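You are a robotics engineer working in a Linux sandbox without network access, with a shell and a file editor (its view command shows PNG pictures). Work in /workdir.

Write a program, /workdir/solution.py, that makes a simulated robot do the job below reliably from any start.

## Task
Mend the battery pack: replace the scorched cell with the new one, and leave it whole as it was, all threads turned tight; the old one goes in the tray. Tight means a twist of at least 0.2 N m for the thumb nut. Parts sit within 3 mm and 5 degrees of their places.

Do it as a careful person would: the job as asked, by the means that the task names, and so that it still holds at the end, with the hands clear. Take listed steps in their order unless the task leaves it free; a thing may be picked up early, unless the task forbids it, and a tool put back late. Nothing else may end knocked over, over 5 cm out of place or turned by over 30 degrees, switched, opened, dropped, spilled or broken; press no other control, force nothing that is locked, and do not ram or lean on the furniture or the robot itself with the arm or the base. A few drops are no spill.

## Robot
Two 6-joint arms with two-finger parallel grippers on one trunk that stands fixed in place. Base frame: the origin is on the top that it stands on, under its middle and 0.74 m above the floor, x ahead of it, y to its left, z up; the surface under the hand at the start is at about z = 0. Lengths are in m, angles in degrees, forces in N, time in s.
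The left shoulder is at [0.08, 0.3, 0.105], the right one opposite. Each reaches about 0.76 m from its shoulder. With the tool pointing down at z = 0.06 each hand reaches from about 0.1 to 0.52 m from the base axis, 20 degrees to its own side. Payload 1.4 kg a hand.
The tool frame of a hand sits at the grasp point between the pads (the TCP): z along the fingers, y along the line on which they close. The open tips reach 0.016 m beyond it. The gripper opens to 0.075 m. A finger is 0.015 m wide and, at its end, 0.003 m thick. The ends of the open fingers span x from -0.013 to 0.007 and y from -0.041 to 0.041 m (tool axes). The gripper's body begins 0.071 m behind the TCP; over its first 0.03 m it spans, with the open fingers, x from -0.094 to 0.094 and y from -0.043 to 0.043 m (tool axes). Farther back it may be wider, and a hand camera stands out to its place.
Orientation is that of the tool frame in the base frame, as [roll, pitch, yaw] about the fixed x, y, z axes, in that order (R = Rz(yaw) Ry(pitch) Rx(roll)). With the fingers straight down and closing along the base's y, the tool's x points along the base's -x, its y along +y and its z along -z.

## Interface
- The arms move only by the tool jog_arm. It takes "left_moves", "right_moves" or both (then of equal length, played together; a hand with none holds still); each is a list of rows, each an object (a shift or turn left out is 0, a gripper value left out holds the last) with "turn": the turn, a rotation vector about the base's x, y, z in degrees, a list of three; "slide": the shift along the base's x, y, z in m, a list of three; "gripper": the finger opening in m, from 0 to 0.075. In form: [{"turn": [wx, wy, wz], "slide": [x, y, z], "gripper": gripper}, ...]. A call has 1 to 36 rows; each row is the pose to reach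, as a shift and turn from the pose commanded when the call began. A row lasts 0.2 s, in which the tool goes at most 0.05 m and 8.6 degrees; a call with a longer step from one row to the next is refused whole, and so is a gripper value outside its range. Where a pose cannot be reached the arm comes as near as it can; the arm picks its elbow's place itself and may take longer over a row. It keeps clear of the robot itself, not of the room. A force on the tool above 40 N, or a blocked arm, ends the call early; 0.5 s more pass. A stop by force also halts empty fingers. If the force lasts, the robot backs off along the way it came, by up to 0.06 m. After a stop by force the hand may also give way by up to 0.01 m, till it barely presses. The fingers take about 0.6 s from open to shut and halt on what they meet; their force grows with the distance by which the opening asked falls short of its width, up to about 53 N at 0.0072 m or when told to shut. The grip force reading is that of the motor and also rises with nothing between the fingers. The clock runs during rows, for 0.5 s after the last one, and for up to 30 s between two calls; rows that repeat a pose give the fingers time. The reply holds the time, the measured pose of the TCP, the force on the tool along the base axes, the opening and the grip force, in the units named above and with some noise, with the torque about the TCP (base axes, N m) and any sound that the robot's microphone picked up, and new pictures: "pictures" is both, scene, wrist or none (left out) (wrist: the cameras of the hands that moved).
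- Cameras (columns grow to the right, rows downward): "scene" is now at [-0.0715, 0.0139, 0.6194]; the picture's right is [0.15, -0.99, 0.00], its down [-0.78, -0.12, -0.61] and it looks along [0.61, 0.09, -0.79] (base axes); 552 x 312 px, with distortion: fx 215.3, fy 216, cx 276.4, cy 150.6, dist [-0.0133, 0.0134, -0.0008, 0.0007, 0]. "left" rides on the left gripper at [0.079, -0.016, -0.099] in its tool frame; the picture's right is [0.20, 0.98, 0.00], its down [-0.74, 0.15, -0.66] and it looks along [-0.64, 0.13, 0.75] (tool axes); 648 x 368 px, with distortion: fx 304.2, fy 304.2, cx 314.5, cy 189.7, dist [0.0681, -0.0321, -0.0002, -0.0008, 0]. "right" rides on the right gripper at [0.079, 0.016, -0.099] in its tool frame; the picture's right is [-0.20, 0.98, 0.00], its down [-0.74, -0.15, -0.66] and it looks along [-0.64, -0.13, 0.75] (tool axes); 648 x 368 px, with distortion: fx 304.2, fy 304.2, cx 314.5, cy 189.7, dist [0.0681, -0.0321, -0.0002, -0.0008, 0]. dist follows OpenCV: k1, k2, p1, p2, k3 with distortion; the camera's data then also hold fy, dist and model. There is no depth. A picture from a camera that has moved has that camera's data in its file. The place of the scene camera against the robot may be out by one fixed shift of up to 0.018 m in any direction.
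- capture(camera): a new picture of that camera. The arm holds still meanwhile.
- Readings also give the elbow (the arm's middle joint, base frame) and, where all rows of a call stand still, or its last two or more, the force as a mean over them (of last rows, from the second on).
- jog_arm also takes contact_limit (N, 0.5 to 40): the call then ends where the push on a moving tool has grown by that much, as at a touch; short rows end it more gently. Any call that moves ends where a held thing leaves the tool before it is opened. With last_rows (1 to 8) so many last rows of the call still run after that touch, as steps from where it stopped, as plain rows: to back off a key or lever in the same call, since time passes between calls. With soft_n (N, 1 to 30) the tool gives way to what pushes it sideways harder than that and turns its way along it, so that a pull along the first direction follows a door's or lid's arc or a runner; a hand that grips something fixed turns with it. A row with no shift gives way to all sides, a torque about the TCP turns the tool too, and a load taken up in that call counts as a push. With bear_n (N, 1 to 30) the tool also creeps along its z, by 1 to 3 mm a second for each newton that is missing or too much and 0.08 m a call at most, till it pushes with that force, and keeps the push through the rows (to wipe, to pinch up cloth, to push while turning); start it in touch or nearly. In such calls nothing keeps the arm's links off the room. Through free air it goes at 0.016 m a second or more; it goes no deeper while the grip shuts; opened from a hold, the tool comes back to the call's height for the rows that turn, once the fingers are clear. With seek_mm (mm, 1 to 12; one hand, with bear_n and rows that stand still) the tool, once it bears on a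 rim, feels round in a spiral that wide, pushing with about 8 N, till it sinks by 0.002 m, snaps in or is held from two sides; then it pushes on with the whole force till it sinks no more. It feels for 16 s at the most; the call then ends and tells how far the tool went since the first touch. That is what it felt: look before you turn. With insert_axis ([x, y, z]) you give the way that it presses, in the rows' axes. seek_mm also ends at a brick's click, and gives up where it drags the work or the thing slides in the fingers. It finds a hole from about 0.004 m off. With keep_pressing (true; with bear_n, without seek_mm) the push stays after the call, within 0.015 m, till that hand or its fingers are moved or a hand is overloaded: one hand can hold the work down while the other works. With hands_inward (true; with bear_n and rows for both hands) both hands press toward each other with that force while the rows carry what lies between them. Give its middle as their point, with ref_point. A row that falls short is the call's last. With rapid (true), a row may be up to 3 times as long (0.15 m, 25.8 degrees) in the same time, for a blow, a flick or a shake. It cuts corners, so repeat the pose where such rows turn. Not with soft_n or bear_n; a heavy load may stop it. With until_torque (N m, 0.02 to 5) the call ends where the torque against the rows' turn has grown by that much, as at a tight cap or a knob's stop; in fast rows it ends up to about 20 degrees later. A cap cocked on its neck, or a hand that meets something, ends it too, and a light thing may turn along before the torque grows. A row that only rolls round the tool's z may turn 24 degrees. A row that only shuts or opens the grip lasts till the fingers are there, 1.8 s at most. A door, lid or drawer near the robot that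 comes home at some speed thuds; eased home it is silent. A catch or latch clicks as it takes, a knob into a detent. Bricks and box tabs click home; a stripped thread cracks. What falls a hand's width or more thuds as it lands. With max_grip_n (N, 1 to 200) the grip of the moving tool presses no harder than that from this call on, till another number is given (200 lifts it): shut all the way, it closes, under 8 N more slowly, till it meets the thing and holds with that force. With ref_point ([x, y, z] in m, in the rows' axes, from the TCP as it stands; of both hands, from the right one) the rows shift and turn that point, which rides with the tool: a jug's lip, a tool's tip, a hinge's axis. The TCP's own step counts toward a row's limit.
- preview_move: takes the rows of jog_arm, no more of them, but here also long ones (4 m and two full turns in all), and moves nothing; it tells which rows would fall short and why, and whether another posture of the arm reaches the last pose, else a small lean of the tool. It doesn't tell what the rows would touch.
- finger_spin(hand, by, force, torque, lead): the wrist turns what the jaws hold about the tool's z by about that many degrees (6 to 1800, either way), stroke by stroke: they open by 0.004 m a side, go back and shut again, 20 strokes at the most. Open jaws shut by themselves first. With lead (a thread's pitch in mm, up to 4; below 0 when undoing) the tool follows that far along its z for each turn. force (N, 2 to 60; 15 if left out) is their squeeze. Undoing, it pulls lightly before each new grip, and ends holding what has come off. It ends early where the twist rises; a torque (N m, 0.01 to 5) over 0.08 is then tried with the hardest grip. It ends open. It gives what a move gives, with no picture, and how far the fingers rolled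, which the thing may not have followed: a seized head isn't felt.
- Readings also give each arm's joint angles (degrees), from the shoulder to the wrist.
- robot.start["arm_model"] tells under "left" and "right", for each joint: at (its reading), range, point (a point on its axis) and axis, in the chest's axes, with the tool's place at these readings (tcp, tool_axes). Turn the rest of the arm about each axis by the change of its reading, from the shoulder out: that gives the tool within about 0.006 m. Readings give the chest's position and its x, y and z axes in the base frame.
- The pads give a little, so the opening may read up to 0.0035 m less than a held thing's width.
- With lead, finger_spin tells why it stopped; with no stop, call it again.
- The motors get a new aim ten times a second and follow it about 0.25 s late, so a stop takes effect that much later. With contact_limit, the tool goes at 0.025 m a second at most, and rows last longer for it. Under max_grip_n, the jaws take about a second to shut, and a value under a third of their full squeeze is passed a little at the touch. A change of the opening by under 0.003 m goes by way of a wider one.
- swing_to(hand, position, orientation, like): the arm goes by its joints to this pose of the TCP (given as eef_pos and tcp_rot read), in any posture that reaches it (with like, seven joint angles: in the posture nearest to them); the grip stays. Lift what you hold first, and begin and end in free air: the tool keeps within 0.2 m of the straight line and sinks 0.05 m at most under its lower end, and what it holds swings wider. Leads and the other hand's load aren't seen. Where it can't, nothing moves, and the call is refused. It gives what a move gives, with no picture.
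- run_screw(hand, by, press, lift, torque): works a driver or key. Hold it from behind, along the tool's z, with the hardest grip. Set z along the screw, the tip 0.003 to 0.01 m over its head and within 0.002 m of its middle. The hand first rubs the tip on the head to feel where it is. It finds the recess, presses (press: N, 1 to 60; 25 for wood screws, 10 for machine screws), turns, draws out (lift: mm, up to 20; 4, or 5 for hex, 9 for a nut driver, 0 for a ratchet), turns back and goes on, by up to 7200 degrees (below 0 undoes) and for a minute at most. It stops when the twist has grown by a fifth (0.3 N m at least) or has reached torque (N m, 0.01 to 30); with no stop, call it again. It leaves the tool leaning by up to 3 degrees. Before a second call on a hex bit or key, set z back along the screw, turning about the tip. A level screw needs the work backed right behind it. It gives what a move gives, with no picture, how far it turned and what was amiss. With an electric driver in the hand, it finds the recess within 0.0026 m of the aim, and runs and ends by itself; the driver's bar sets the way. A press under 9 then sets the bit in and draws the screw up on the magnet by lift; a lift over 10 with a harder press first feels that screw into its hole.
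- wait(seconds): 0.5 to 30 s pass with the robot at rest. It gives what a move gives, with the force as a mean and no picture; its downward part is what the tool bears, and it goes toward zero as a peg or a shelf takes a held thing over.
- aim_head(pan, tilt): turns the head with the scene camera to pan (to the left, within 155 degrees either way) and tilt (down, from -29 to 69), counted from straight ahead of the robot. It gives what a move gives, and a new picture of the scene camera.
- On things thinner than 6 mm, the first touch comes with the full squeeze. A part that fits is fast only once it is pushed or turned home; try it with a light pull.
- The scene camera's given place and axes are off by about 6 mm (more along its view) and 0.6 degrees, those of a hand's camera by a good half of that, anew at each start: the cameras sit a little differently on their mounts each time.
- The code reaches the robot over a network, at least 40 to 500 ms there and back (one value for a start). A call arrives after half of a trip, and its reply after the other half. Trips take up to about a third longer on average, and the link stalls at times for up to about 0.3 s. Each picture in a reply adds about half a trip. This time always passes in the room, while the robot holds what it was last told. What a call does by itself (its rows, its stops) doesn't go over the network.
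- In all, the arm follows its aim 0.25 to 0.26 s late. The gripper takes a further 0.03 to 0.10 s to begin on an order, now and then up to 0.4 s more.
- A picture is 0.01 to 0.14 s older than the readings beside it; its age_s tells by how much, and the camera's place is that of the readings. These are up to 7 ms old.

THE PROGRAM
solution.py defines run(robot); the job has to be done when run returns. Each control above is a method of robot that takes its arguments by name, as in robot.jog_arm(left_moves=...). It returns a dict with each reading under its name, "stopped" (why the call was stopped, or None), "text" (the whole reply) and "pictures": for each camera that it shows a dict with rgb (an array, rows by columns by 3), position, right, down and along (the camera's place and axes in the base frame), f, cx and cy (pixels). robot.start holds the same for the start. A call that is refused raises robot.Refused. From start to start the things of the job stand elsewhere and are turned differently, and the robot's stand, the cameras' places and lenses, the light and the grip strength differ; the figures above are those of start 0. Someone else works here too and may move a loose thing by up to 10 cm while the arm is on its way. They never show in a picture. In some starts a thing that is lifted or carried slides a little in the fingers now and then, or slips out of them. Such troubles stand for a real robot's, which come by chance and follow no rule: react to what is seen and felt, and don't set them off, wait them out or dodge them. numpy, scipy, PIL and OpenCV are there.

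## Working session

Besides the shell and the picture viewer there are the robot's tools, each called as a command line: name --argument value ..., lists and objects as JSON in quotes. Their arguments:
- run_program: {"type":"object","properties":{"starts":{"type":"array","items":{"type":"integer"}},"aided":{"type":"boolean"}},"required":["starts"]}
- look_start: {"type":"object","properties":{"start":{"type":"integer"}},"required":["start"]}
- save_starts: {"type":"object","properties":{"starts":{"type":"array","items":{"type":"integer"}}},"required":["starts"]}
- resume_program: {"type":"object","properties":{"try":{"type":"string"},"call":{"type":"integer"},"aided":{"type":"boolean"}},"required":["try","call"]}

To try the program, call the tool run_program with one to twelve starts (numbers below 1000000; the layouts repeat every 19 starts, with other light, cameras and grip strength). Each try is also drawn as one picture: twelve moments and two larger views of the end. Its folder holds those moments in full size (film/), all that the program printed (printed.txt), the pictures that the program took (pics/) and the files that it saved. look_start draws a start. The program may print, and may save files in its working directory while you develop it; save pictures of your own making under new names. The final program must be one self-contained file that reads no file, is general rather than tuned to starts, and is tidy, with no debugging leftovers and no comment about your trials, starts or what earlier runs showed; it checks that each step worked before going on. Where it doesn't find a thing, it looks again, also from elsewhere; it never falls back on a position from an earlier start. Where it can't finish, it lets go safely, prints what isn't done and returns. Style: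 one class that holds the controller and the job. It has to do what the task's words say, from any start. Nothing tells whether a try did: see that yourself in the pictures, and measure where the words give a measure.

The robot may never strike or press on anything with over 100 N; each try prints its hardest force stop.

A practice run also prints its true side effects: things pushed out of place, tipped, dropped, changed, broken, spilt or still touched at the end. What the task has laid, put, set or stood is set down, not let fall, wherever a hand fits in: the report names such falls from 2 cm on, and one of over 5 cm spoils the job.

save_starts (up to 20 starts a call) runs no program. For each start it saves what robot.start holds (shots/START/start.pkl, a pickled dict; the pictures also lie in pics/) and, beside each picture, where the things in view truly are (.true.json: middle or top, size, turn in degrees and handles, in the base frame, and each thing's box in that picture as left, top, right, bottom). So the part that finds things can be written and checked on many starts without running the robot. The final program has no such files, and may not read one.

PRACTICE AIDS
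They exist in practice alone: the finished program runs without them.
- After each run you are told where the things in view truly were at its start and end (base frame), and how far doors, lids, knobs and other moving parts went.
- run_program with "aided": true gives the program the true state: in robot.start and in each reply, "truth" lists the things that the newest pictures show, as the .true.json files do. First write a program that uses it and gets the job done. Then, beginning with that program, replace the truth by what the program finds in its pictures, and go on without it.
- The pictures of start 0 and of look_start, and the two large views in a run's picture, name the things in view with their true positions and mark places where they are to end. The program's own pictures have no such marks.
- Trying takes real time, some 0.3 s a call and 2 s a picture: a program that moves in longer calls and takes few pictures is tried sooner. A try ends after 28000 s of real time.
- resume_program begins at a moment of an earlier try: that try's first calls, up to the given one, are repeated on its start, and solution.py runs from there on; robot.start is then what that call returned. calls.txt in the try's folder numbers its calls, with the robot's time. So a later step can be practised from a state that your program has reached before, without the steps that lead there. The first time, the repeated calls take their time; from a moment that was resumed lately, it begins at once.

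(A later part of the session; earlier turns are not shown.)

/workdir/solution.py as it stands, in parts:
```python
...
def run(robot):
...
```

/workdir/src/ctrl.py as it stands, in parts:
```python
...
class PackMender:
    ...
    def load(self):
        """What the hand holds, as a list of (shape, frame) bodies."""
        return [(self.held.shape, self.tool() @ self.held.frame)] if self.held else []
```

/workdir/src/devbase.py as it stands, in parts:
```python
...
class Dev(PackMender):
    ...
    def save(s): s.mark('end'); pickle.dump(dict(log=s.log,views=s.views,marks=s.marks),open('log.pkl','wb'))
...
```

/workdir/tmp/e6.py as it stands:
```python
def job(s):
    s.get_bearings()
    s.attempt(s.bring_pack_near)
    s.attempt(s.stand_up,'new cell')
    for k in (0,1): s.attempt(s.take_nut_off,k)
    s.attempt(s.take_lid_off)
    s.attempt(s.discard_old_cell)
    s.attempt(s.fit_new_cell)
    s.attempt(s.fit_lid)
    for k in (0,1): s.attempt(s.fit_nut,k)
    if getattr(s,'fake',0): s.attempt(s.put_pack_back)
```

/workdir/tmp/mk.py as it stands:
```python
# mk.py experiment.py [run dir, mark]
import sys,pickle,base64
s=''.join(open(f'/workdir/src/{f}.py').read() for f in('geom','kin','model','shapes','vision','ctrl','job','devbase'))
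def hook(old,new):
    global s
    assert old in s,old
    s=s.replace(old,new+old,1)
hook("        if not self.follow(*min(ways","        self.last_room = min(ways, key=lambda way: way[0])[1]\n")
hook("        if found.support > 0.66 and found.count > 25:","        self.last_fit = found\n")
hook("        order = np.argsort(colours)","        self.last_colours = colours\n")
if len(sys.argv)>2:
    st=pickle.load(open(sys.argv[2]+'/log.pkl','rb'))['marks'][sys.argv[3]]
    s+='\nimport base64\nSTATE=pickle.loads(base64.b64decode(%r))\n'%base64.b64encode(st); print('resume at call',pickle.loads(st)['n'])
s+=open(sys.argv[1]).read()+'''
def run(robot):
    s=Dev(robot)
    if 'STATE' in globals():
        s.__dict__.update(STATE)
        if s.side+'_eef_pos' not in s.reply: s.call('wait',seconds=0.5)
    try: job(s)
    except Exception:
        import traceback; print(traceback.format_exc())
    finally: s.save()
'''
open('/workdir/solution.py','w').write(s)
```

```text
#115 t=368 r=681 pack 0.85 344 [ 0.   0.  -2.1  0.5  0.2  0. ] off [ 0.  -0.1  0.1  0.2  3.4] at [225.4 -57.4] -125.6
#116 t=394 r=700 travel to [273.   9. 119.] [-60.  15.  89.  76.   0. 109.] room 9 miss [ 0.8 -1.   5.4 -0.6 -0.2 -0.5]
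#117 t=394 r=703 pack 0.86 555 [-1.5  1.2  0.4 -0.  -0.2 -0.8] off [ 0.  -0.3  0.2  0.1  3.6] at [223.8 -56.1] -126.3
#118 t=396 r=704 move [272.3  10.  104.3] miss [-0.4  0.5 -1.4 -0.   0.1  0.2] F [2.1, -2.5, 1.9]
#119 t=398 r=705 move [272.3  10.  104.3] miss [-0.1 -0.4  1.3 -0.2 -0.1  0.1] F [-1.1, -1.0, -0.7]
    truth base(276,91,47 y89 t0) cell(275,33,39 y88 t0) cell(275,56,39 y89 t180) cell(276,80,39 y90 t0) cell(277,126,39 y89 t0) cell(277,148,38 y89 t180) spacer(276,91,68 y89 t0) board(276,91,81 y89 t0) nut(274,9,89 y162 t0) nut(278,173,83 y89 t0) old(276,102,39 y89 t180) leaflet(520,-122,133 y-124 t0)
#122 t=407 r=742 pack poor 0.27 128 [ 1.4  3.3 -1.   0.2 -0.2 -4. ]
#123 t=407 r=751 pack poor 0.22 151 [ 7.9 -1.2 -1.8  0.3 -0.6  1.5]
Traceback (most recent call last):
  File "solution.py", line 1478, in run
    try: job(s)
         ~~~^^^
  File "solution.py", line 1465, in job
    for k in (0,1): s.attempt(s.take_nut_off,k)
                    ~~~~~~~~~^^^^^^^^^^^^^^^^^^
  File "solution.py", line 1445, in attempt
    s.mark(' '.join([step.__name__]+list(map(str,a)))); return super().attempt(step,*a)
                                                               ~~~~~~~~~~~~~~~^^^^^^^^^
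  File "solution.py", line 1399, in attempt
    return step(*arguments)
  File "solution.py", line 1336, in take_nut_off
    self.twirl(post, height, 1)
    ~~~~~~~~~~^^^^^^^^^^^^^^^^^
  File "solution.py", line 1326, in twirl
    raise RuntimeError("the pack has shifted under the hand")
RuntimeError: the pack has shifted under the hand

#123 t=407 r=751 MARK end

start 9: the program ran to its end; ended at 601 s after 169 calls; force stops 0; side effects: none; picture: runs/014_start9/film.png
truly, at the start (base frame, m): pack base middle [0.378, -0.263, 0.047], turned -3.0 degrees; cell middle [0.123, -0.15, 0.033], turned -90.0 degrees; cell spacer middle [0.378, -0.263, 0.067], turned -3.0 degrees; contact board middle [0.378, -0.263, 0.081], turned -3.0 degrees; thumb nut middle [0.296, -0.259, 0.083], turned -3.0 degrees; thumb nut middle [0.46, -0.266, 0.083], turned -3.0 degrees; pack scrap top [0.313, -0.016, 0.004], turned 155.0 degrees; tray middle [0.313, -0.016, 0.018], turned 155.0 degrees; cell holder middle [0.134, 0.007, 0.012], turned -45.0 degrees; leaflet middle [0.641, -0.023, 0.133], turned -48.0 degrees
truly, at the end (base frame, m): pack base middle [0.325, -0.239, 0.047], turned 0.0 degrees; cell middle [0.268, -0.239, 0.039], turned 1.0 degrees; cell middle [0.291, -0.239, 0.039], turned 0.0 degrees; cell middle [0.314, -0.239, 0.039], turned 1.0 degrees; cell middle [0.343, -0.441, 0.009], turned -145.0 degrees; cell middle [0.36, -0.239, 0.039], turned 1.0 degrees; cell middle [0.383, -0.239, 0.039], turned 1.0 degrees; cell spacer middle [0.325, -0.239, 0.067], turned 0.0 degrees; contact board middle [0.325, -0.239, 0.081], turned 0.0 degrees; thumb nut middle [0.593, -0.304, 0.008], turned 179.0 degrees; thumb nut middle [0.407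, -0.238, 0.089], turned 77.0 degrees; scorched cell middle [0.337, -0.239, 0.039], turned 1.0 degrees; pack scrap top [0.287, -0.007, 0.004], turned 143.0 degrees; tray middle [0.287, -0.007, 0.018], turned 143.0 degrees; cell holder middle [0.134, 0.007, 0.012], turned -45.0 degrees; leaflet middle [0.641, -0.023, 0.133], turned -48.0 degrees

#156 t=540 r=1056 grip 0.046 tool [ 408.9 -237.5  103.4] F [-0.2, 0.4, -0.8] [0.04, 0.03, 0.04] gap 0.0458 0.0
#157 t=542 r=1057 move [ 408.9 -237.5  143.4] miss [-0.  -0.5 -1.2 -0.   0.2 -0. ] F [1.6, -0.2, 0.2]
#158 t=543 r=1059 travel to [ 410. -236.  119.] [  4.  16.  88.  78.  -1. 110.] room 9 miss [-0.6 -0.2 -1.6  0.1  0.1 -0.1]
#159 t=543 r=1065 pack poor 0.23 137 [-1.8 -4.7 -0.2  0.4  2.1 -1.5]
#160 t=554 r=1071 travel to [ 349. -168.  145.] [25. 12. 86. 73. -2.  7.] room 21 miss [ 1.   0.2  1.3 -0.2  0.4  0.2]
#161 t=554 r=1079 pack poor 0.17 144 [ 2.1 -5.   1.4  0.5 -0.1 -0.8]
#161 t=554 r=1085 pack poor 0.08 67 [  -0.8   -5.5    3.7   -1.5    1.  -179.3]
#161 t=554 r=1092 pack poor 0.54 175 [  96.9 -126.5    0.8    0.    -0.3   39.3]
#161 t=554 r=1092 pack 0.90 284 [ 0.   0.   1.3  0.2 -0.1 -0. ] off [-0.7 -0.2 -0.5  0.6  2.3] at [ 479.5 -285.7] 148.2
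#162 t=578 r=1106 travel to [ 410. -242.  119.] [  3.  16.  88.  78.  -1. 110.] room 9 miss [-0.8  0.6 -2.7  0.2 -0.1 -0.1]
#163 t=578 r=1109 pack 0.86 819 [ 0.2  1.1  0.7 -0.1 -0.  -0.2] off [-0.7 -0.2 -0.5  0.6  2.2] at [ 479.7 -284.8] 148.0
#164 t=581 r=1111 move [ 410.2 -241.4  104.3] miss [ 1.   0.7  3.4 -0.  -0.4  0.1] F [-0.2, 0.1, -0.1]
#165 t=582 r=1112 move [ 410.2 -241.4  104.3] miss [-1.2 -0.6  0.9 -0.1  0.2 -0. ] F [3.6, -1.2, 0.8]
    truth base(325,-239,47 y0 t0) cell(268,-239,39 y1 t0) cell(291,-239,39 y0 t180) cell(314,-239,39 y1 t0) spacer(325,-239,67 y0 t0) board(325,-239,81 y0 t0) nut(593,-304,8 y179 t0) nut(407,-238,89 y77 t0)
#168 t=593 r=1150 pack poor 0.15 146 [-2.7  1.9 -3.4  1.2 -1.  -0.8]
#169 t=593 r=1162 pack poor 0.15 146 [-3.2  0.7 -3.   1.2 -0.9 -2.1]
Traceback (most recent call last):
  File "solution.py", line 1478, in run
    try: job(s)
         ~~~^^^
  File "solution.py", line 1465, in job
    for k in (0,1): s.attempt(s.take_nut_off,k)
                    ~~~~~~~~~^^^^^^^^^^^^^^^^^^
  File "solution.py", line 1445, in attempt
    s.mark(' '.join([step.__name__]+list(map(str,a)))); return super().attempt(step,*a)
                                                               ~~~~~~~~~~~~~~~^^^^^^^^^
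  File "solution.py", line 1399, in attempt
    return step(*arguments)
  File "solution.py", line 1336, in take_nut_off
    self.twirl(post, height, 1)
    ~~~~~~~~~~^^^^^^^^^^^^^^^^^
  File "solution.py", line 1326, in twirl
    raise RuntimeError("the pack has shifted under the hand")
RuntimeError: the pack has shifted under the hand

#169 t=593 r=1162 MARK end

start 11: the program ran to its end; ended at 599 s after 267 calls; force stops 0; side effects: none; picture: runs/014_start11/film.png
truly, at the start (base frame, m): pack base middle [0.449, -0.249, 0.047], turned -14.0 degrees; cell middle [0.393, -0.234, 0.038], turned -14.0 degrees; cell middle [0.415, -0.24, 0.038], turned -14.0 degrees; cell middle [0.438, -0.246, 0.038], turned -14.0 degrees; cell middle [0.345, -0.171, 0.033], turned -47.0 degrees; cell middle [0.482, -0.257, 0.038], turned -14.0 degrees; cell middle [0.505, -0.263, 0.038], turned -14.0 degrees; cell spacer middle [0.449, -0.249, 0.067], turned -14.0 degrees; contact board middle [0.449, -0.249, 0.081], turned -14.0 degrees; thumb nut middle [0.369, -0.228, 0.083], turned -14.0 degrees; thumb nut middle [0.528, -0.269, 0.083], turned -14.0 degrees; scorched cell middle [0.46, -0.251, 0.038], turned -14.0 degrees; pack scrap top [0.332, -0.023, 0.004], turned 122.0 degrees; tray middle [0.332, -0.023, 0.018], turned 122.0 degrees; cell holder middle [0.134, 0.007, 0.012], turned -45.0 degrees; leaflet middle [0.604, -0.022, 0.133], turned -48.0 degrees
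truly, at the end (base frame, m): pack base middle [0.33, -0.25, 0.047], turned -9.0 degrees; cell middle [0.273, -0.241, 0.039], turned -9.0 degrees; cell middle [0.296, -0.245, 0.039], turned -9.0 degrees; cell middle [0.319, -0.248, 0.039], turned -9.0 degrees; cell middle [0.283, -0.356, 0.033], turned 49.0 degrees; cell middle [0.364, -0.255, 0.039], turned -9.0 degrees; cell middle [0.387, -0.259, 0.039], turned -8.0 degrees; cell spacer middle [0.199, -0.141, 0.006], turned 0.0 degrees; contact board middle [0.199, -0.141, 0.02], turned 0.0 degrees; thumb nut middle [0.397, -0.398, 0.008], turned -46.0 degrees; thumb nut middle [0.401, -0.14, 0.008], turned -99.0 degrees; scorched cell middle [0.329, -0.024, 0.037], turned 123.0 degrees; pack scrap top [0.332, -0.023, 0.004], turned 122.0 degrees; tray middle [0.332, -0.023, 0.018], turned 122.0 degrees; cell holder middle [0.134, 0.007, 0.012], turned -45.0 degrees; leaflet middle [0.604, -0.022, 0.133], turned -48.0 degrees
55 t=581 r=1104 sight new cell WIDE True 0.81 76 [ 0.1 -0.1  0.  -0.   0.1 15. ] at [ 282.8 -357.7   31.5]
#256 t=584 r=1107 travel to [ 283. -358.  102.] [-13.   1. 109.  70.  -2.  -1.] room 22 miss [-0.3 -0.   1.3 -0.5  0.6 -0.4]
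#257 t=584 r=1108 sight new cell  False 0.45 69 [ 0.8  0.6 -0.4 -0.2  0.  -0. ] at [ 283.5 -357.1   31.1]
#258 t=587 r=1110 travel to [ 248. -378.  145.] [-18. -14. 111.  77.   5. -44.] room 25 miss [ 1.4  0.3  1.   0.6 -0.5  0.5]
#259 t=587 r=1112 sight new cell WIDE False 0.63 61 [ 0.3  0.1  0.1  0.   0.1 -0. ] at [ 283.  -357.7   31.7]
#260 t=590 r=1114 travel to [ 216. -396.  124.] [-45. -26. 124.  73.  27. -69.] room 66 miss [-1.  -0.9 -1.4  0.3  0.2 -0.1]
#261 t=590 r=1116 sight new cell WIDE True 0.81 75 [-0.  -0.2 -0.1 -0.1  0.  12. ] at [ 282.7 -358.    31.4]
#262 t=594 r=1120 travel to [ 283. -358.  102.] [-13.   1. 109.  71.  -2.   2.] room 22 miss [-1.7 -1.4  0.4 -0.5  0.5 -0.1]
#263 t=594 r=1121 sight new cell  False 0.54 82 [ 1.2  1.  -0.9 -0.1 -0.  -0. ] at [ 284.  -357.    30.6]
#264 t=597 r=1123 travel to [ 248. -378.  145.] [-19. -14. 111.  77.   5. -45.] room 25 miss [ 1.4  1.  -0.2  0.5 -0.1  0.3]
#265 t=597 r=1125 sight new cell WIDE False 0.61 59 [0.4 0.3 0.4 0.1 0.1 9. ] at [ 283.1 -357.7   31.8]
#266 t=599 r=1127 travel to [ 216. -397.  124.] [-45. -25. 124.  73.  27. -70.] room 67 miss [-1.5  0.5  0.2  0.  -0.   0.1]
#267 t=599 r=1128 sight new cell WIDE True 0.83 76 [ 0.3  0.2 -0.1  0.   0.   3. ] at [ 283.  -357.8   31.3]
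Traceback (most recent call last):
  File "solution.py", line 1478, in run
    try: job(s)
         ~~~^^^
  File "solution.py", line 1468, in job
    s.attempt(s.fit_new_cell)
    ~~~~~~~~~^^^^^^^^^^^^^^^^
  File "solution.py", line 1445, in attempt
    s.mark(' '.join([step.__name__]+list(map(str,a)))); return super().attempt(step,*a)
                                                               ~~~~~~~~~~~~~~~^^^^^^^^^
  File "solution.py", line 1399, in attempt
    return step(*arguments)
  File "solution.py", line 1276, in fit_new_cell
    self.fetch(name, TOP_GRASPS[:1], grasp(18, np.arange(-50, 61, 10)))
    ~~~~~~~~~~^^^^^^^^^^^^^^^^^^^^^^^^^^^^^^^^^^^^^^^^^^^^^^^^^^^^^^^^^
  File "solution.py", line 1050, in fetch
    if not self.pick(name, grasps):
           ~~~~~~~~~^^^^^^^^^^^^^^
  File "solution.py", line 1046, in pick
    raise RuntimeError(f"the {name} doesn't stay where it is seen")
RuntimeError: the new cell doesn't stay where it is seen

#267 t=599 r=1128 MARK end

start 16: the program ran to its end; ended at 714 s after 264 calls; force stops 0; side effects: none; picture: runs/014_start16/film.png
truly, at the start (base frame, m): pack base middle [0.293, -0.233, 0.047], turned -94.0 degrees; cell middle [0.297, -0.176, 0.038], turned -94.0 degrees; cell middle [0.295, -0.199, 0.038], turned -94.0 degrees; cell middle [0.294, -0.222, 0.038], turned -94.0 degrees; cell middle [0.427, -0.178, 0.033], turned 152.0 degrees; cell middle [0.291, -0.268, 0.038], turned -94.0 degrees; cell middle [0.289, -0.291, 0.038], turned -94.0 degrees; cell spacer middle [0.293, -0.233, 0.067], turned -94.0 degrees; contact board middle [0.293, -0.233, 0.081], turned -94.0 degrees; thumb nut middle [0.299, -0.151, 0.083], turned -94.0 degrees; thumb nut middle [0.288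, -0.315, 0.083], turned -94.0 degrees; scorched cell middle [0.292, -0.245, 0.038], turned -94.0 degrees; pack scrap top [0.339, 0.057, 0.004], turned -45.0 degrees; tray middle [0.339, 0.057, 0.018], turned -45.0 degrees; cell holder middle [0.205, 0.007, 0.012], turned -45.0 degrees; leaflet middle [0.703, -0.17, 0.133], turned -53.0 degrees
truly, at the end (base frame, m): pack base middle [0.297, -0.235, 0.047], turned -89.0 degrees; cell middle [0.295, -0.177, 0.039], turned -89.0 degrees; cell middle [0.296, -0.2, 0.039], turned -88.0 degrees; cell middle [0.296, -0.223, 0.039], turned -88.0 degrees; cell middle [0.44, -0.263, 0.033], turned -160.0 degrees; cell middle [0.298, -0.27, 0.039], turned -88.0 degrees; cell middle [0.298, -0.293, 0.039], turned -88.0 degrees; cell spacer middle [0.404, -0.141, 0.006], turned -100.0 degrees; contact board middle [0.403, -0.141, 0.02], turned -100.0 degrees; thumb nut middle [0.181, -0.123, 0.008], turned -96.0 degrees; thumb nut middle [0.401, -0.399, 0.008], turned -83.0 degrees; scorched cell middle [0.333, 0.052, 0.037], turned -15.0 degrees; pack scrap top [0.339, 0.057, 0.004], turned -45.0 degrees; tray middle [0.339, 0.057, 0.018], turned -45.0 degrees; cell holder middle [0.205, 0.007, 0.012], turned -45.0 degrees; leaflet middle [0.703, -0.17, 0.133], turned -53.0 degrees
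w cell WIDE True 0.73 77 [  0.5  -0.4  -0.1   0.3   0.1 -87. ] at [ 441.5 -263.4   31.4]
#253 t=694 r=1070 travel to [ 441. -263.  102.] [ 12.  23.  81.  74.   1. -77.] room 22 miss [ 2.7 -1.4  1.1 -0.5 -0.6  0.2]
#254 t=694 r=1072 sight new cell  False 0.59 95 [-0.8  1.7 -1.1  0.1  0.   0. ] at [ 440.7 -261.7   30.4]
#255 t=699 r=1075 travel to [ 402. -274.  145.] [ 4. 16. 81. 72.  2. -7.] room 24 miss [-3.7  0.7  0.3  0.8 -0.6 -0.6]
#256 t=699 r=1077 sight new cell WIDE False 0.57 62 [  0.2   0.4   0.2   0.1   0.1 -87. ] at [ 441.7 -263.    31.6]
#257 t=703 r=1081 travel to [ 421. -299.  145.] [  1.  18.  77.  78.   9. -54.] room 68 miss [ 0.3  0.5 -2.  -0.2  0.1  0.4]
#258 t=703 r=1082 sight new cell WIDE True 0.70 73 [ -0.1  -0.4  -0.    0.2   0.1 -99. ] at [ 441.4 -263.8   31.4]
#259 t=706 r=1084 travel to [ 441. -264.  102.] [ 10.  29.  72.  76.   1. -41.] room 22 miss [ 0.  -1.1 -0.2 -0.5  0.4 -0.4]
#260 t=706 r=1086 sight new cell  False 0.51 82 [-0.9  1.4 -0.7  0.1 -0.  -0. ] at [ 440.5 -262.4   30.7]
#261 t=710 r=1089 travel to [ 402. -274.  145.] [ 4. 15. 83. 71.  2. -7.] room 26 miss [-0.4  0.8  4.9  0.2 -0.7  0. ]
#262 t=710 r=1091 sight new cell WIDE False 0.59 63 [  0.1   1.6   0.1   0.1  -0.  -48. ] at [ 441.5 -262.2   31.5]
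#263 t=714 r=1094 travel to [ 421. -299.  145.] [  1.  18.  76.  78.   9. -54.] room 65 miss [ 1.   0.1 -5.2 -0.3 -0.   0.3]
#264 t=714 r=1095 sight new cell WIDE True 0.73 73 [ -0.5   1.1   0.2   0.1   0.  -45. ] at [ 440.9 -262.7   31.5]
Traceback (most recent call last):
  File "solution.py", line 1478, in run
    try: job(s)
         ~~~^^^
  File "solution.py", line 1468, in job
    s.attempt(s.fit_new_cell)
    ~~~~~~~~~^^^^^^^^^^^^^^^^
  File "solution.py", line 1445, in attempt
    s.mark(' '.join([step.__name__]+list(map(str,a)))); return super().attempt(step,*a)
                                                               ~~~~~~~~~~~~~~~^^^^^^^^^
  File "solution.py", line 1399, in attempt
    return step(*arguments)
  File "solution.py", line 1276, in fit_new_cell
    self.fetch(name, TOP_GRASPS[:1], grasp(18, np.arange(-50, 61, 10)))
    ~~~~~~~~~~^^^^^^^^^^^^^^^^^^^^^^^^^^^^^^^^^^^^^^^^^^^^^^^^^^^^^^^^^
  File "solution.py", line 1050, in fetch
    if not self.pick(name, grasps):
           ~~~~~~~~~^^^^^^^^^^^^^^
  File "solution.py", line 1046, in pick
    raise RuntimeError(f"the {name} doesn't stay where it is seen")
RuntimeError: the new cell doesn't stay where it is seen

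#264 t=714 r=1095 MARK end

start 17: the program ran to its end; ended at 572 s after 246 calls; force stops 0; side effects: none; picture: runs/014_start17/film.png
truly, at the start (base frame, m): pack base middle [0.385, -0.178, 0.047], turned -141.0 degrees; cell middle [0.43, -0.142, 0.038], turned -141.0 degrees; cell middle [0.412, -0.157, 0.038], turned -141.0 degrees; cell middle [0.394, -0.171, 0.038], turned -141.0 degrees; cell middle [0.258, -0.152, 0.033], turned -74.0 degrees; cell middle [0.358, -0.2, 0.038], turned -141.0 degrees; cell middle [0.34, -0.214, 0.038], turned -141.0 degrees; cell spacer middle [0.385, -0.178, 0.067], turned -141.0 degrees; contact board middle [0.385, -0.178, 0.081], turned -141.0 degrees; thumb nut middle [0.449, -0.127, 0.083], turned -141.0 degrees; thumb nut middle [0.321, -0.23, 0.083], turned -141.0 degrees; scorched cell middle [0.376, -0.186, 0.038], turned -141.0 degrees; pack scrap top [0.43, 0.15, 0.004], turned -90.0 degrees; cell holder middle [0.3, 0.21, 0.012], turned -90.0 degrees; tray middle [0.43, 0.15, 0.018], turned -90.0 degrees; leaflet middle [0.602, -0.157, 0.133], turned -88.0 degrees
truly, at the end (base frame, m): pack base middle [0.349, -0.227, 0.047], turned -143.0 degrees; cell middle [0.395, -0.193, 0.039], turned -142.0 degrees; cell middle [0.376, -0.206, 0.039], turned -143.0 degrees; cell middle [0.358, -0.22, 0.039], turned -143.0 degrees; cell middle [0.225, 0.019, 0.033], turned -172.0 degrees; cell middle [0.321, -0.248, 0.039], turned -142.0 degrees; cell middle [0.303, -0.262, 0.039], turned -142.0 degrees; cell spacer middle [0.22, -0.159, 0.006], turned -120.0 degrees; contact board middle [0.22, -0.159, 0.02], turned -120.0 degrees; thumb nut middle [0.359, -0.061, 0.008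], turned 158.0 degrees; thumb nut middle [0.381, -0.359, 0.008], turned -107.0 degrees; scorched cell middle [0.432, 0.163, 0.037], turned -104.0 degrees; pack scrap top [0.43, 0.15, 0.004], turned -90.0 degrees; cell holder middle [0.3, 0.21, 0.012], turned -90.0 degrees; tray middle [0.43, 0.15, 0.018], turned -90.0 degrees; leaflet middle [0.602, -0.157, 0.133], turned -88.0 degrees
. -1.  5.] room 27 miss [ 0.9 -0.8  2.9  0.6 -0.7  0.3]
#234 t=553 r=982 sight new cell WIDE True 0.68 71 [  0.7  -0.5  -0.    0.    0.1 -12. ] at [227.1  23.1  32.4]
#235 t=556 r=984 travel to [227.  23. 103.] [60. 27. 74. 76. -1. 36.] room 22 miss [ 1.2 -0.1 -3.1 -0.3  1.1 -0.4]
#236 t=556 r=986 sight new cell  False 0.41 62 [-1.6 -2.5 -0.6  0.2 -0.1 -0. ] at [225.4  20.6  31.8]
#237 t=560 r=989 travel to [207. -12. 145.] [64. 13. 85. 71. -1.  5.] room 29 miss [-0.2 -0.3  2.3  0.8 -0.6  0.3]
#238 t=560 r=992 sight new cell WIDE True 0.78 77 [  0.1   0.3  -0.2  -0.1   0.1 -21. ] at [227.2  23.4  32.2]
#239 t=563 r=995 travel to [227.  23. 103.] [61. 29. 73. 76. -1. 27.] room 22 miss [-0.8  0.6 -2.1 -0.3  0.8 -0.4]
#240 t=563 r=996 sight new cell  False 0.45 70 [-1.1 -3.1 -0.6  0.2 -0.1 -0. ] at [226.1  20.3  31.5]
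#241 t=566 r=999 travel to [207. -12. 145.] [64. 12. 86. 71. -1.  5.] room 29 miss [ 0.9 -0.1  3.   0.5 -0.7  0.4]
#242 t=566 r=1002 sight new cell WIDE True 0.73 73 [ -0.8  -0.3   0.2  -0.2   0.1 -30. ] at [226.4  23.1  32.4]
#243 t=569 r=1004 travel to [227.  23. 103.] [61. 29. 72. 77. -1. 28.] room 22 miss [-1.4 -0.1 -4.4 -0.3  0.8 -0.4]
#244 t=569 r=1007 sight new cell  False 0.43 65 [-0.6 -3.1 -0.5  0.3 -0.2 -0. ] at [225.8  20.   31.9]
#245 t=572 r=1009 travel to [206. -12. 145.] [64. 12. 86. 71. -1.  5.] room 31 miss [ 0.7  0.1  4.6  0.6 -0.6  0.4]
#246 t=572 r=1012 sight new cell WIDE True 0.72 72 [  0.4   0.4  -0.2  -0.1   0.2 -30. ] at [226.8  23.6  32.2]
Traceback (most recent call last):
  File "solution.py", line 1478, in run
    try: job(s)
         ~~~^^^
  File "solution.py", line 1468, in job
    s.attempt(s.fit_new_cell)
    ~~~~~~~~~^^^^^^^^^^^^^^^^
  File "solution.py", line 1445, in attempt
    s.mark(' '.join([step.__name__]+list(map(str,a)))); return super().attempt(step,*a)
                                                               ~~~~~~~~~~~~~~~^^^^^^^^^
  File "solution.py", line 1399, in attempt
    return step(*arguments)
  File "solution.py", line 1276, in fit_new_cell
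    self.fetch(name, TOP_GRASPS[:1], grasp(18, np.arange(-50, 61, 10)))
    ~~~~~~~~~~^^^^^^^^^^^^^^^^^^^^^^^^^^^^^^^^^^^^^^^^^^^^^^^^^^^^^^^^^
  File "solution.py", line 1050, in fetch
    if not self.pick(name, grasps):
           ~~~~~~~~~^^^^^^^^^^^^^^
  File "solution.py", line 1046, in pick
    raise RuntimeError(f"the {name} doesn't stay where it is seen")
RuntimeError: the new cell doesn't stay where it is seen

#246 t=572 r=1012 MARK end
```

```bash
cd /workdir
python3 - <<'EOF'
s=open('tmp/mk.py').read()
s=s.replace('''    try: job(s)
    except Exception:
        import traceback; print(traceback.format_exc())
    finally: s.save()
''','''    import sys,io; out=sys.stdout
    if not getattr(s,'fake',0): sys.stdout=io.StringIO()
    try: job(s)
    except Exception:
        import traceback; print(traceback.format_exc())
    finally:
        s.save()
        if sys.stdout is not out:
            text=sys.stdout.getvalue(); sys.stdout=out; open('log.txt','w').write(text)
            print(' | '.join(l[:70] for l in text.split('\\\\n') if 'Trying' in l or 'Error' in l or 'RESULT' in l)[-500:])
''')
open('tmp/mk.py','w').write(s)
EOF
for n in 0 1 2 3 5 8 9 11 16 17; do echo "== $n"; grep -h 'Trying' runs/014_start$n/printed.txt | cut -c1-70 | uniq -c | head -8; done; sed -n '/MARK take_nut_off 0/,$p' runs/014_start8/printed.txt | head -32 | cut -c1-200
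```

```text
== 0
      3 Trying again: the nut 1 can't be found
== 1
      1 Trying again: the new cell slipped out of the fingers
      3 Trying again: the new cell doesn't stay where it is seen
== 2
      1 Trying again: the tray doesn't stay where it is seen
      3 Trying again: the new cell doesn't stay where it is seen
== 3
      3 Trying again: the hand can't get at the new cell
      3 Trying again: the new cell doesn't stay where it is seen
== 5
      1 Trying again: the hand was stopped on its way (stopped in row 28 (righ
      2 Trying again: the hand was stopped on its way (stopped in row 3 (right
== 8
      3 Trying again: the pack has shifted under the hand
== 9
      3 Trying again: the pack has shifted under the hand
== 11
      3 Trying again: the new cell doesn't stay where it is seen
== 16
      3 Trying again: the new cell doesn't stay where it is seen
== 17
      3 Trying again: the new cell doesn't stay where it is seen
#45 t=92 r=191 MARK take_nut_off 0
#47 t=105 r=202 travel to [266.   7. 119.] [-61.  14.  89.  77.   0. 110.] room 9 miss [ 1.7  1.  -2.2 -0.5  0.5  0.4]
    truth cell(246,26,38 y137 t0) cell(229,42,38 y137 t180) cell(212,58,38 y137 t0) old(195,73,38 y137 t180)
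#48 t=105 r=204 pack 0.92 786 [ 0.8  0.8  0.3 -0.3 -0.6  0. ] off [ 0.2  0.1 -0.5  0.4  3.2] at [205.1  64.9] 137.6
#49 t=107 r=206 move [265.7   9.6  98.5] miss [ 0.5 -0.5  2.2 -0.4 -0.4 -0.2] F [1.7, -2.2, 0.7]
#50 t=108 r=207 move [265.7   9.6  98.5] miss [-0.3  0.8 -1.4  0.5  0.1 -0.1] F [0.5, -2.4, 0.9]
    truth nut(265,10,84 y10 t0)
#53 t=118 r=232 pack 0.91 829 [ 0.8 -0.5  0.5 -0.  -0.   0.6] off [ 0.3  0.2 -0.5  0.3  3.2] at [205.6  64.8] 138.0
    truth base(205,65,47 y138 t0) cell(248,27,39 y138 t0) cell(231,42,39 y138 t180) cell(214,57,39 y138 t0) cell(162,103,38 y139 t180) spacer(205,65,68 y138 t0) board(205,65,81 y138 t0) nut(266,10,84 
#56 t=129 r=257 pack 0.91 813 [ 0.5 -0.1 -0.3  0.2 -0.   0.5] off [ 0.3  0.2 -0.5  0.3  3.2] at [206.   64.2] 138.5
    truth cell(180,87,39 y138 t0) nut(266,10,85 y114 t0) old(197,72,39 y138 t180)
#59 t=140 r=282 pack 0.91 816 [ 0.4 -0.4  0.   0.   0.  -0. ] off [ 0.3  0.2 -0.5  0.3  3.3] at [206.5  63.7] 138.6
    truth nut(267,10,86 y-16 t0)
#62 t=150 r=303 pack 0.92 808 [ 0.8 -0.1 -0.2 -0.  -0.   0.3] off [ 0.3  0.2 -0.5  0.2  3.3] at [207.1  63.6] 138.8
    truth nut(267,9,86 y-143 t0)
#65 t=161 r=320 pack 0.91 816 [ 0.1 -0.6 -0.  -0.  -0.1  0.1] off [ 0.3  0.1 -0.5  0.2  3.3] at [207.3  63.6] 138.9
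    truth base(207,63,47 y139 t0) cell(250,25,39 y138 t0) cell(233,40,39 y139 t180) cell(215,55,39 y139 t0) cell(164,101,38 y139 t180) spacer(206,63,68 y139 t0) board(206,63,81 y139 t0) nut(268,9,87 y
#68 t=172 r=341 pack 0.90 808 [ 0.8 -0.7  0.3  0.1 -0.  -0.1] off [ 0.3  0.1 -0.5  0.2  3.4] at [208.1  62.7] 138.9
    truth cell(181,85,39 y139 t0) nut(269,9,88 y-40 t0)
#71 t=182 r=359 pack 0.92 818 [ 0.4 -0.6  0.1 -0.1  0.   0.2] off [ 0.3  0.1 -0.4  0.2  3.4] at [208.5  62.2] 139.0
    truth nut(269,8,88 y-168 t0)
#74 t=193 r=376 pack 0.92 819 [ 0.4 -0.7 -0.1  0.  -0.  -0.1] off [ 0.3  0.1 -0.4  0.2  3.4] at [209.   61.7] 139.0
    truth base(208,61,47 y139 t0) cell(251,23,39 y139 t0) cell(234,38,39 y139 t180) cell(217,54,39 y140 t0) cell(165,99,38 y139 t180) spacer(208,61,68 y139 t0) board(208,61,81 y139 t0) nut(270,7,89 y6
#77 t=204 r=395 pack 0.91 833 [ 0.9 -0.6  0.1 -0.  -0.   0.2] off [ 0.3  0.1 -0.4  0.2  3.4] at [209.6  61.2] 139.1
    truth base(196,-31,47 y-151 t0) spacer(195,-31,68 y-151 t0) board(195,-31,81 y-151 t0) nut(268,9,89 y-78 t0) nut(124,-70,83 y-151 t0)
#80 t=214 r=421 pack poor 0.16 123 [-11.2  -6.4   0.4  -0.2   1.3   6.4]
#81 t=214 r=437 pack poor 0.15 134 [-3.3  1.5 -0.7  0.1  0.  -0.1]
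Trying again: the pack has shifted under the hand
#82 t=228 r=441 grip 0.046 tool [271.4   8.7 105.4] F [0.5, -0.8, 0.8] [0.05, -0.03, 0.01] gap 0.0456 0.0
#83 t=230 r=443 move [271.4   8.7 145.4] miss [-1.2  1.  -2.4  0.6  0.3  0.1] F [-1.8, 3.3, -1.7]
#84 t=232 r=445 travel to [272.   7. 119.] [-60.  15.  88.  77.  -0. 110.] room 9 miss [ 0.1 -0.6 -0.4 -0.3 -0.1 -0. ]
#85 t=232 r=452 pack poor 0.17 127 [-9.3 -8.9  0.5 -0.1  0.2  8.9]
```

```bash
cd /workdir; cat > tmp/t14.py <<'EOF'
import pickle,sys,numpy as np
from types import SimpleNamespace
def seq(run):
    L=pickle.load(open(f'/workdir/runs/{run}/log.pkl','rb')); M={k:pickle.loads(v)['n'] for k,v in L['marks'].items()}
    for post in (0,1):
        a=M.get('take_nut_off %d'%post)
        if a is None: continue
        b=M.get('take_nut_off 1' if post==0 else 'take_lid_off',9999); out=[]; tot=0; last=0
        for n,c,k,r in L['log']:
            if not(a<n<=b) or c!='capture': continue
            T=r['truth']; P=[t for t in T if t['name']=='pack base']
            if not P: continue
            P=P[0]; y=np.radians(P['yaw']); at=np.array(P['centre'][:2])+(post*2-1)*0.082*np.array([np.cos(y),np.sin(y)])
            N=[t for t in T if t['name']=='thumb nut' and np.linalg.norm(t['centre'][:2]-at)<0.01]
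            if not N: continue
            rel=(N[0]['yaw']-P['yaw'])%360; d=(rel-last+30)%360-30; tot+=d; last=rel
            out.append('%d/%.0f/%d'%(tot,N[0]['centre'][2]*1000,P['yaw']))
        print(run[-7:],post,out[1],'..',' '.join(out[8:14]))
for r in sys.argv[1:]: seq(r)
EOF
python3 tmp/t14.py 014_start{0,1,2,3,8,9,11,16,17}
```

```text
_start0 0 233/84/-120 .. 1867/88/-120 2103/89/-120 2338/89/-120 2338/107/-120
_start0 1 232/84/-120 .. 1847/88/-118 2077/89/-117 2311/89/-117 2314/109/-117
_start1 0 229/84/-132 .. 1880/88/-134 2117/89/-134 2354/89/-135 2354/106/-134
_start1 1 232/84/-134 .. 1869/88/-131 2104/89/-131 2338/89/-131 2338/108/-131
_start2 0 224/84/-141 .. 1846/88/-142 2079/89/-142 2312/89/-142 2314/110/-142
_start2 1 240/84/-142 .. 1917/89/-140 2157/89/-140 2396/89/-139 2395/109/-139
_start3 0 232/84/-45 .. 1907/88/-43 2148/89/-43 2387/89/-43 2388/109/-43
_start3 1 230/84/-43 .. 1871/88/-40 2103/89/-39 2334/89/-38 2333/109/-38
_start8 0 232/84/138 .. 1853/88/139 2086/89/139 2233/89/-151 2233/89/-151 2233/89/-151 2233/89/-151
_start9 0 244/84/-2 .. 1929/89/-3 2169/89/-3 2410/89/-4 2410/109/-4
_start9 1 232/84/-4 .. 1852/88/-2 2085/89/-2 2237/89/60 2237/89/60 2237/89/60 2237/89/60
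start11 0 233/84/-14 .. 1913/89/-12 2151/89/-11 2394/89/-11 2394/111/-11
start11 1 0/83/-11 .. 1393/87/-10 1623/88/-10 1857/88/-10 2091/89/-10 2323/89/-9 2321/108/-9
start16 0 231/84/-93 .. 1891/88/-93 2124/89/-93 2362/89/-93 2363/108/-92
start16 1 240/84/-92 .. 1916/89/-89 2155/89/-89 2395/89/-88 2397/108/-88
start17 0 232/84/-142 .. 1852/88/-143 2086/89/-144 2317/89/-144 2318/109/-144
start17 1 240/84/-143 .. 1927/89/-143 2170/89/-143 2411/89/-143 2413/109/-143
```

```bash
cd /workdir; grep -v 'truth\|move ' runs/014_start5/printed.txt | cut -c1-190 | head -40
```

```text
#1 t=0 r=14 survey tray 0.95 (483,63 y39) pack 0.54 (281,5 y-132) holder 0.80 (438,194 y39) leaflet 0.63 (330,-259 y-131) new cell 0.58 (272,-114 y-6)
#3 t=7 r=20 travel to [246. -55. 169.] [53.  9. 84. 77.  1. -7.] room 39 miss [-0.7 -0.3  0.1 -0.   0.   0.1]
#4 t=7 r=36 pack poor 0.37 223 [ 6.6 29.2  9.  -4.7 -2.8 -0.6]
#4 t=7 r=45 pack poor 0.27 164 [ -0.5  21.8   3.8  -2.8   6.9 179.1]
#4 t=7 r=56 pack poor 0.44 221 [ 5.8 40.   4.2 -0.4  0.1 -0.9]
#4 t=7 r=62 pack poor 0.34 176 [  13.6   37.4    1.     1.8   -1.9 -179.3]
#5 t=39 r=83 travel to [304. -79. 156.] [ 40.   9.  88.  75.  18. -64.] room 52 miss [ 1.   1.5  2.6  0.5 -0.1 -0.1]
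#6 t=39 r=97 pack poor 0.59 402 [  6.1  24.1   6.7  -5.9   1.5 178.7]
#6 t=39 r=97 pack 0.72 458 [ 0.   0.   6.6 -1.  -3.8 -0.1] off [ 0.5  0.1  1.9  3.2 -2. ] at [271.9  27.7] -130.9
    slot 3 [ 0.46  0.48  0.53 -0.07  0.54  0.54]
#7 t=39 r=109 survey tray 0.95 (483,63 y39) pack 0.54 (281,5 y-132) holder 0.80 (438,194 y39) leaflet 0.63 (330,-259 y-131) new cell 0.58 (272,-114 y-6)
#8 t=56 r=111 travel to [314. -46. 146.] [ 44.  16.  78.  78.  17. -73.] room 54 miss [ 0.  -1.5 -3.3 -0.9 -0.1  0. ]
#9 t=56 r=119 pack 0.72 534 [-1.2  1.9  1.4  0.1 -0.2  0.4] off [ 0.6  0.1  1.9  3.2 -2.2] at [270.8  28.6] -130.5
#10 t=66 r=126 travel to [213.  -7. 160.] [63. 14. 78. 77. -8. 34.] room 48 miss [ 0.2  1.5 -1.2 -0.3 -0.7 -0.5]
#11 t=66 r=130 pack 0.87 600 [-8.   1.7 -4.1  1.9  2.8 -0.1] off [ 1.7  0.2  1.2  2.  -3.9] at [272.2  31.9] -129.0
#11 t=66 r=130 MARK bring_pack_near
#12 t=70 r=134 travel to [272.  32. 118.] [58. 35. 57. 82. -3. 11.] room 9 miss [-1.3 -0.9 -1.  -0.1  0.8  0.4]
#13 t=70 r=136 pack 0.81 397 [-2.9 -1.1 -3.8  0.8  1.9 -0.3] off [ 1.3  0.3  1.2  1.3 -3.6] at [274.3  30.6] -129.3
#16 t=76 r=145 grip 0.000 tool [274.8  30.3  74.5] F [0.2, 1.1, 0.3] [-0.08, 0.02, 0.01] gap 0.0267 55.2
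#20 t=85 r=200 touch [212.6 -48.4  67.5] miss [-0.4  0.5 -9.9 -0.6  0.4  0.1] F [2.1, 3.2, -0.3]
#21 t=86 r=204 grip 0.039 tool [212.9 -48.9  77.4] F [1.3, 1.6, 0.2] [-0.02, -0.03, -0.02] gap 0.0389 0.1
#23 t=88 r=207 pack 0.79 404 [-0.5 -0.9  1.5  0.1  0.1  0.5] off [ 1.2  0.3  1.2  1.  -3.4] at [215.  -49.7] -129.2
#23 t=88 r=207 MARK stand_up new cell
#24 t=94 r=212 travel to [ 263. -101.  112.] [ 27. -24. 135.  32.  40. -41.] room 21 miss [ 0.8  0.5 -0.5  0.5 -0.7  0. ]
#25 t=94 r=215 sight new cell  True 0.84 65 [ 6.6  0.1  0.4 -0.1 -0.1 -0. ] at [270.  -92.7  32.9]
#27 t=96 r=218 sight new cell  True 0.86 113 [-2.7 -2.   1.   0.  -0.1  0. ] at [267.3 -94.7  34. ]
#29 t=100 r=222 grip 0.000 tool [ 266.4 -103.3   52.7] F [0.4, 0.2, 0.1] [-0.07, 0.01, -0.01] gap 0.0175 33.5
#30 t=106 r=229 travel to [ 249. -184.   38.] [ 43.  32.  99.  81. -11. -10.] room 19 miss [-1.1 -2.3  0.3 -0.9  0.7 -0.1]
#31 t=106 r=231 in hand new cell 0.67 61 [ 0.6 -0.2 -0.3  0.   0.4 -0. ] [10.  -0.2 18. ]
#32 t=109 r=234 touch [ 249.3 -183.5   13.2] miss [ 2.   0.7 -0.7  0.4 -0.7 -0.2] F [1.6, 1.5, -0.8]
#33 t=110 r=236 touch [ 247.3 -184.2   13.5] miss [-0.   0.4 -0.4  0.1 -0.3 -0.2] F [-0.5, 0.1, -0.5]
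#34 t=112 r=237 grip 0.028 tool [ 247.6 -185.2   13.7] F [-0.5, -0.7, -0.8] [0.05, -0.09, 0.0] gap 0.0273 0.1
#36 t=116 r=243 sight new cell  True 0.92 109 [ 3.5 -1.9  1.5  0.3 -0.2 -0.9] at [ 243.5 -201.9   10.5]
#38 t=119 r=245 grip 0.000 tool [ 236.7 -212.8   21.9] F [-1.4, 0.1, 0.5] [-0.04, -0.01, 0.05] gap 0.0168 36.4
   !! 39 stopped in row 28 (right hand): the arm was blocked (forearm on something outside); the commanded pose is now the measured one ['the right forearm leant on something, up to 26 N', '
Trying again: the hand was stopped on its way (stopped in row 28 (right hand): the arm was blocked (forearm on something outside); the commanded pose is now the measured one)
   !! 40 None ['stops so far: 1']
   !! 41 stopped in row 3 (right hand): the arm was blocked (forearm on something outside); the commanded pose is now the measured one ['the right forearm leant on something, up to 47 N', 'h
Trying again: the hand was stopped on its way (stopped in row 3 (right hand): the arm was blocked (forearm on something outside); the commanded pose is now the measured one)
   !! 42 None ['hardest press of base, trunk or arm so far: 46 N', 'stops so far: 2']
```

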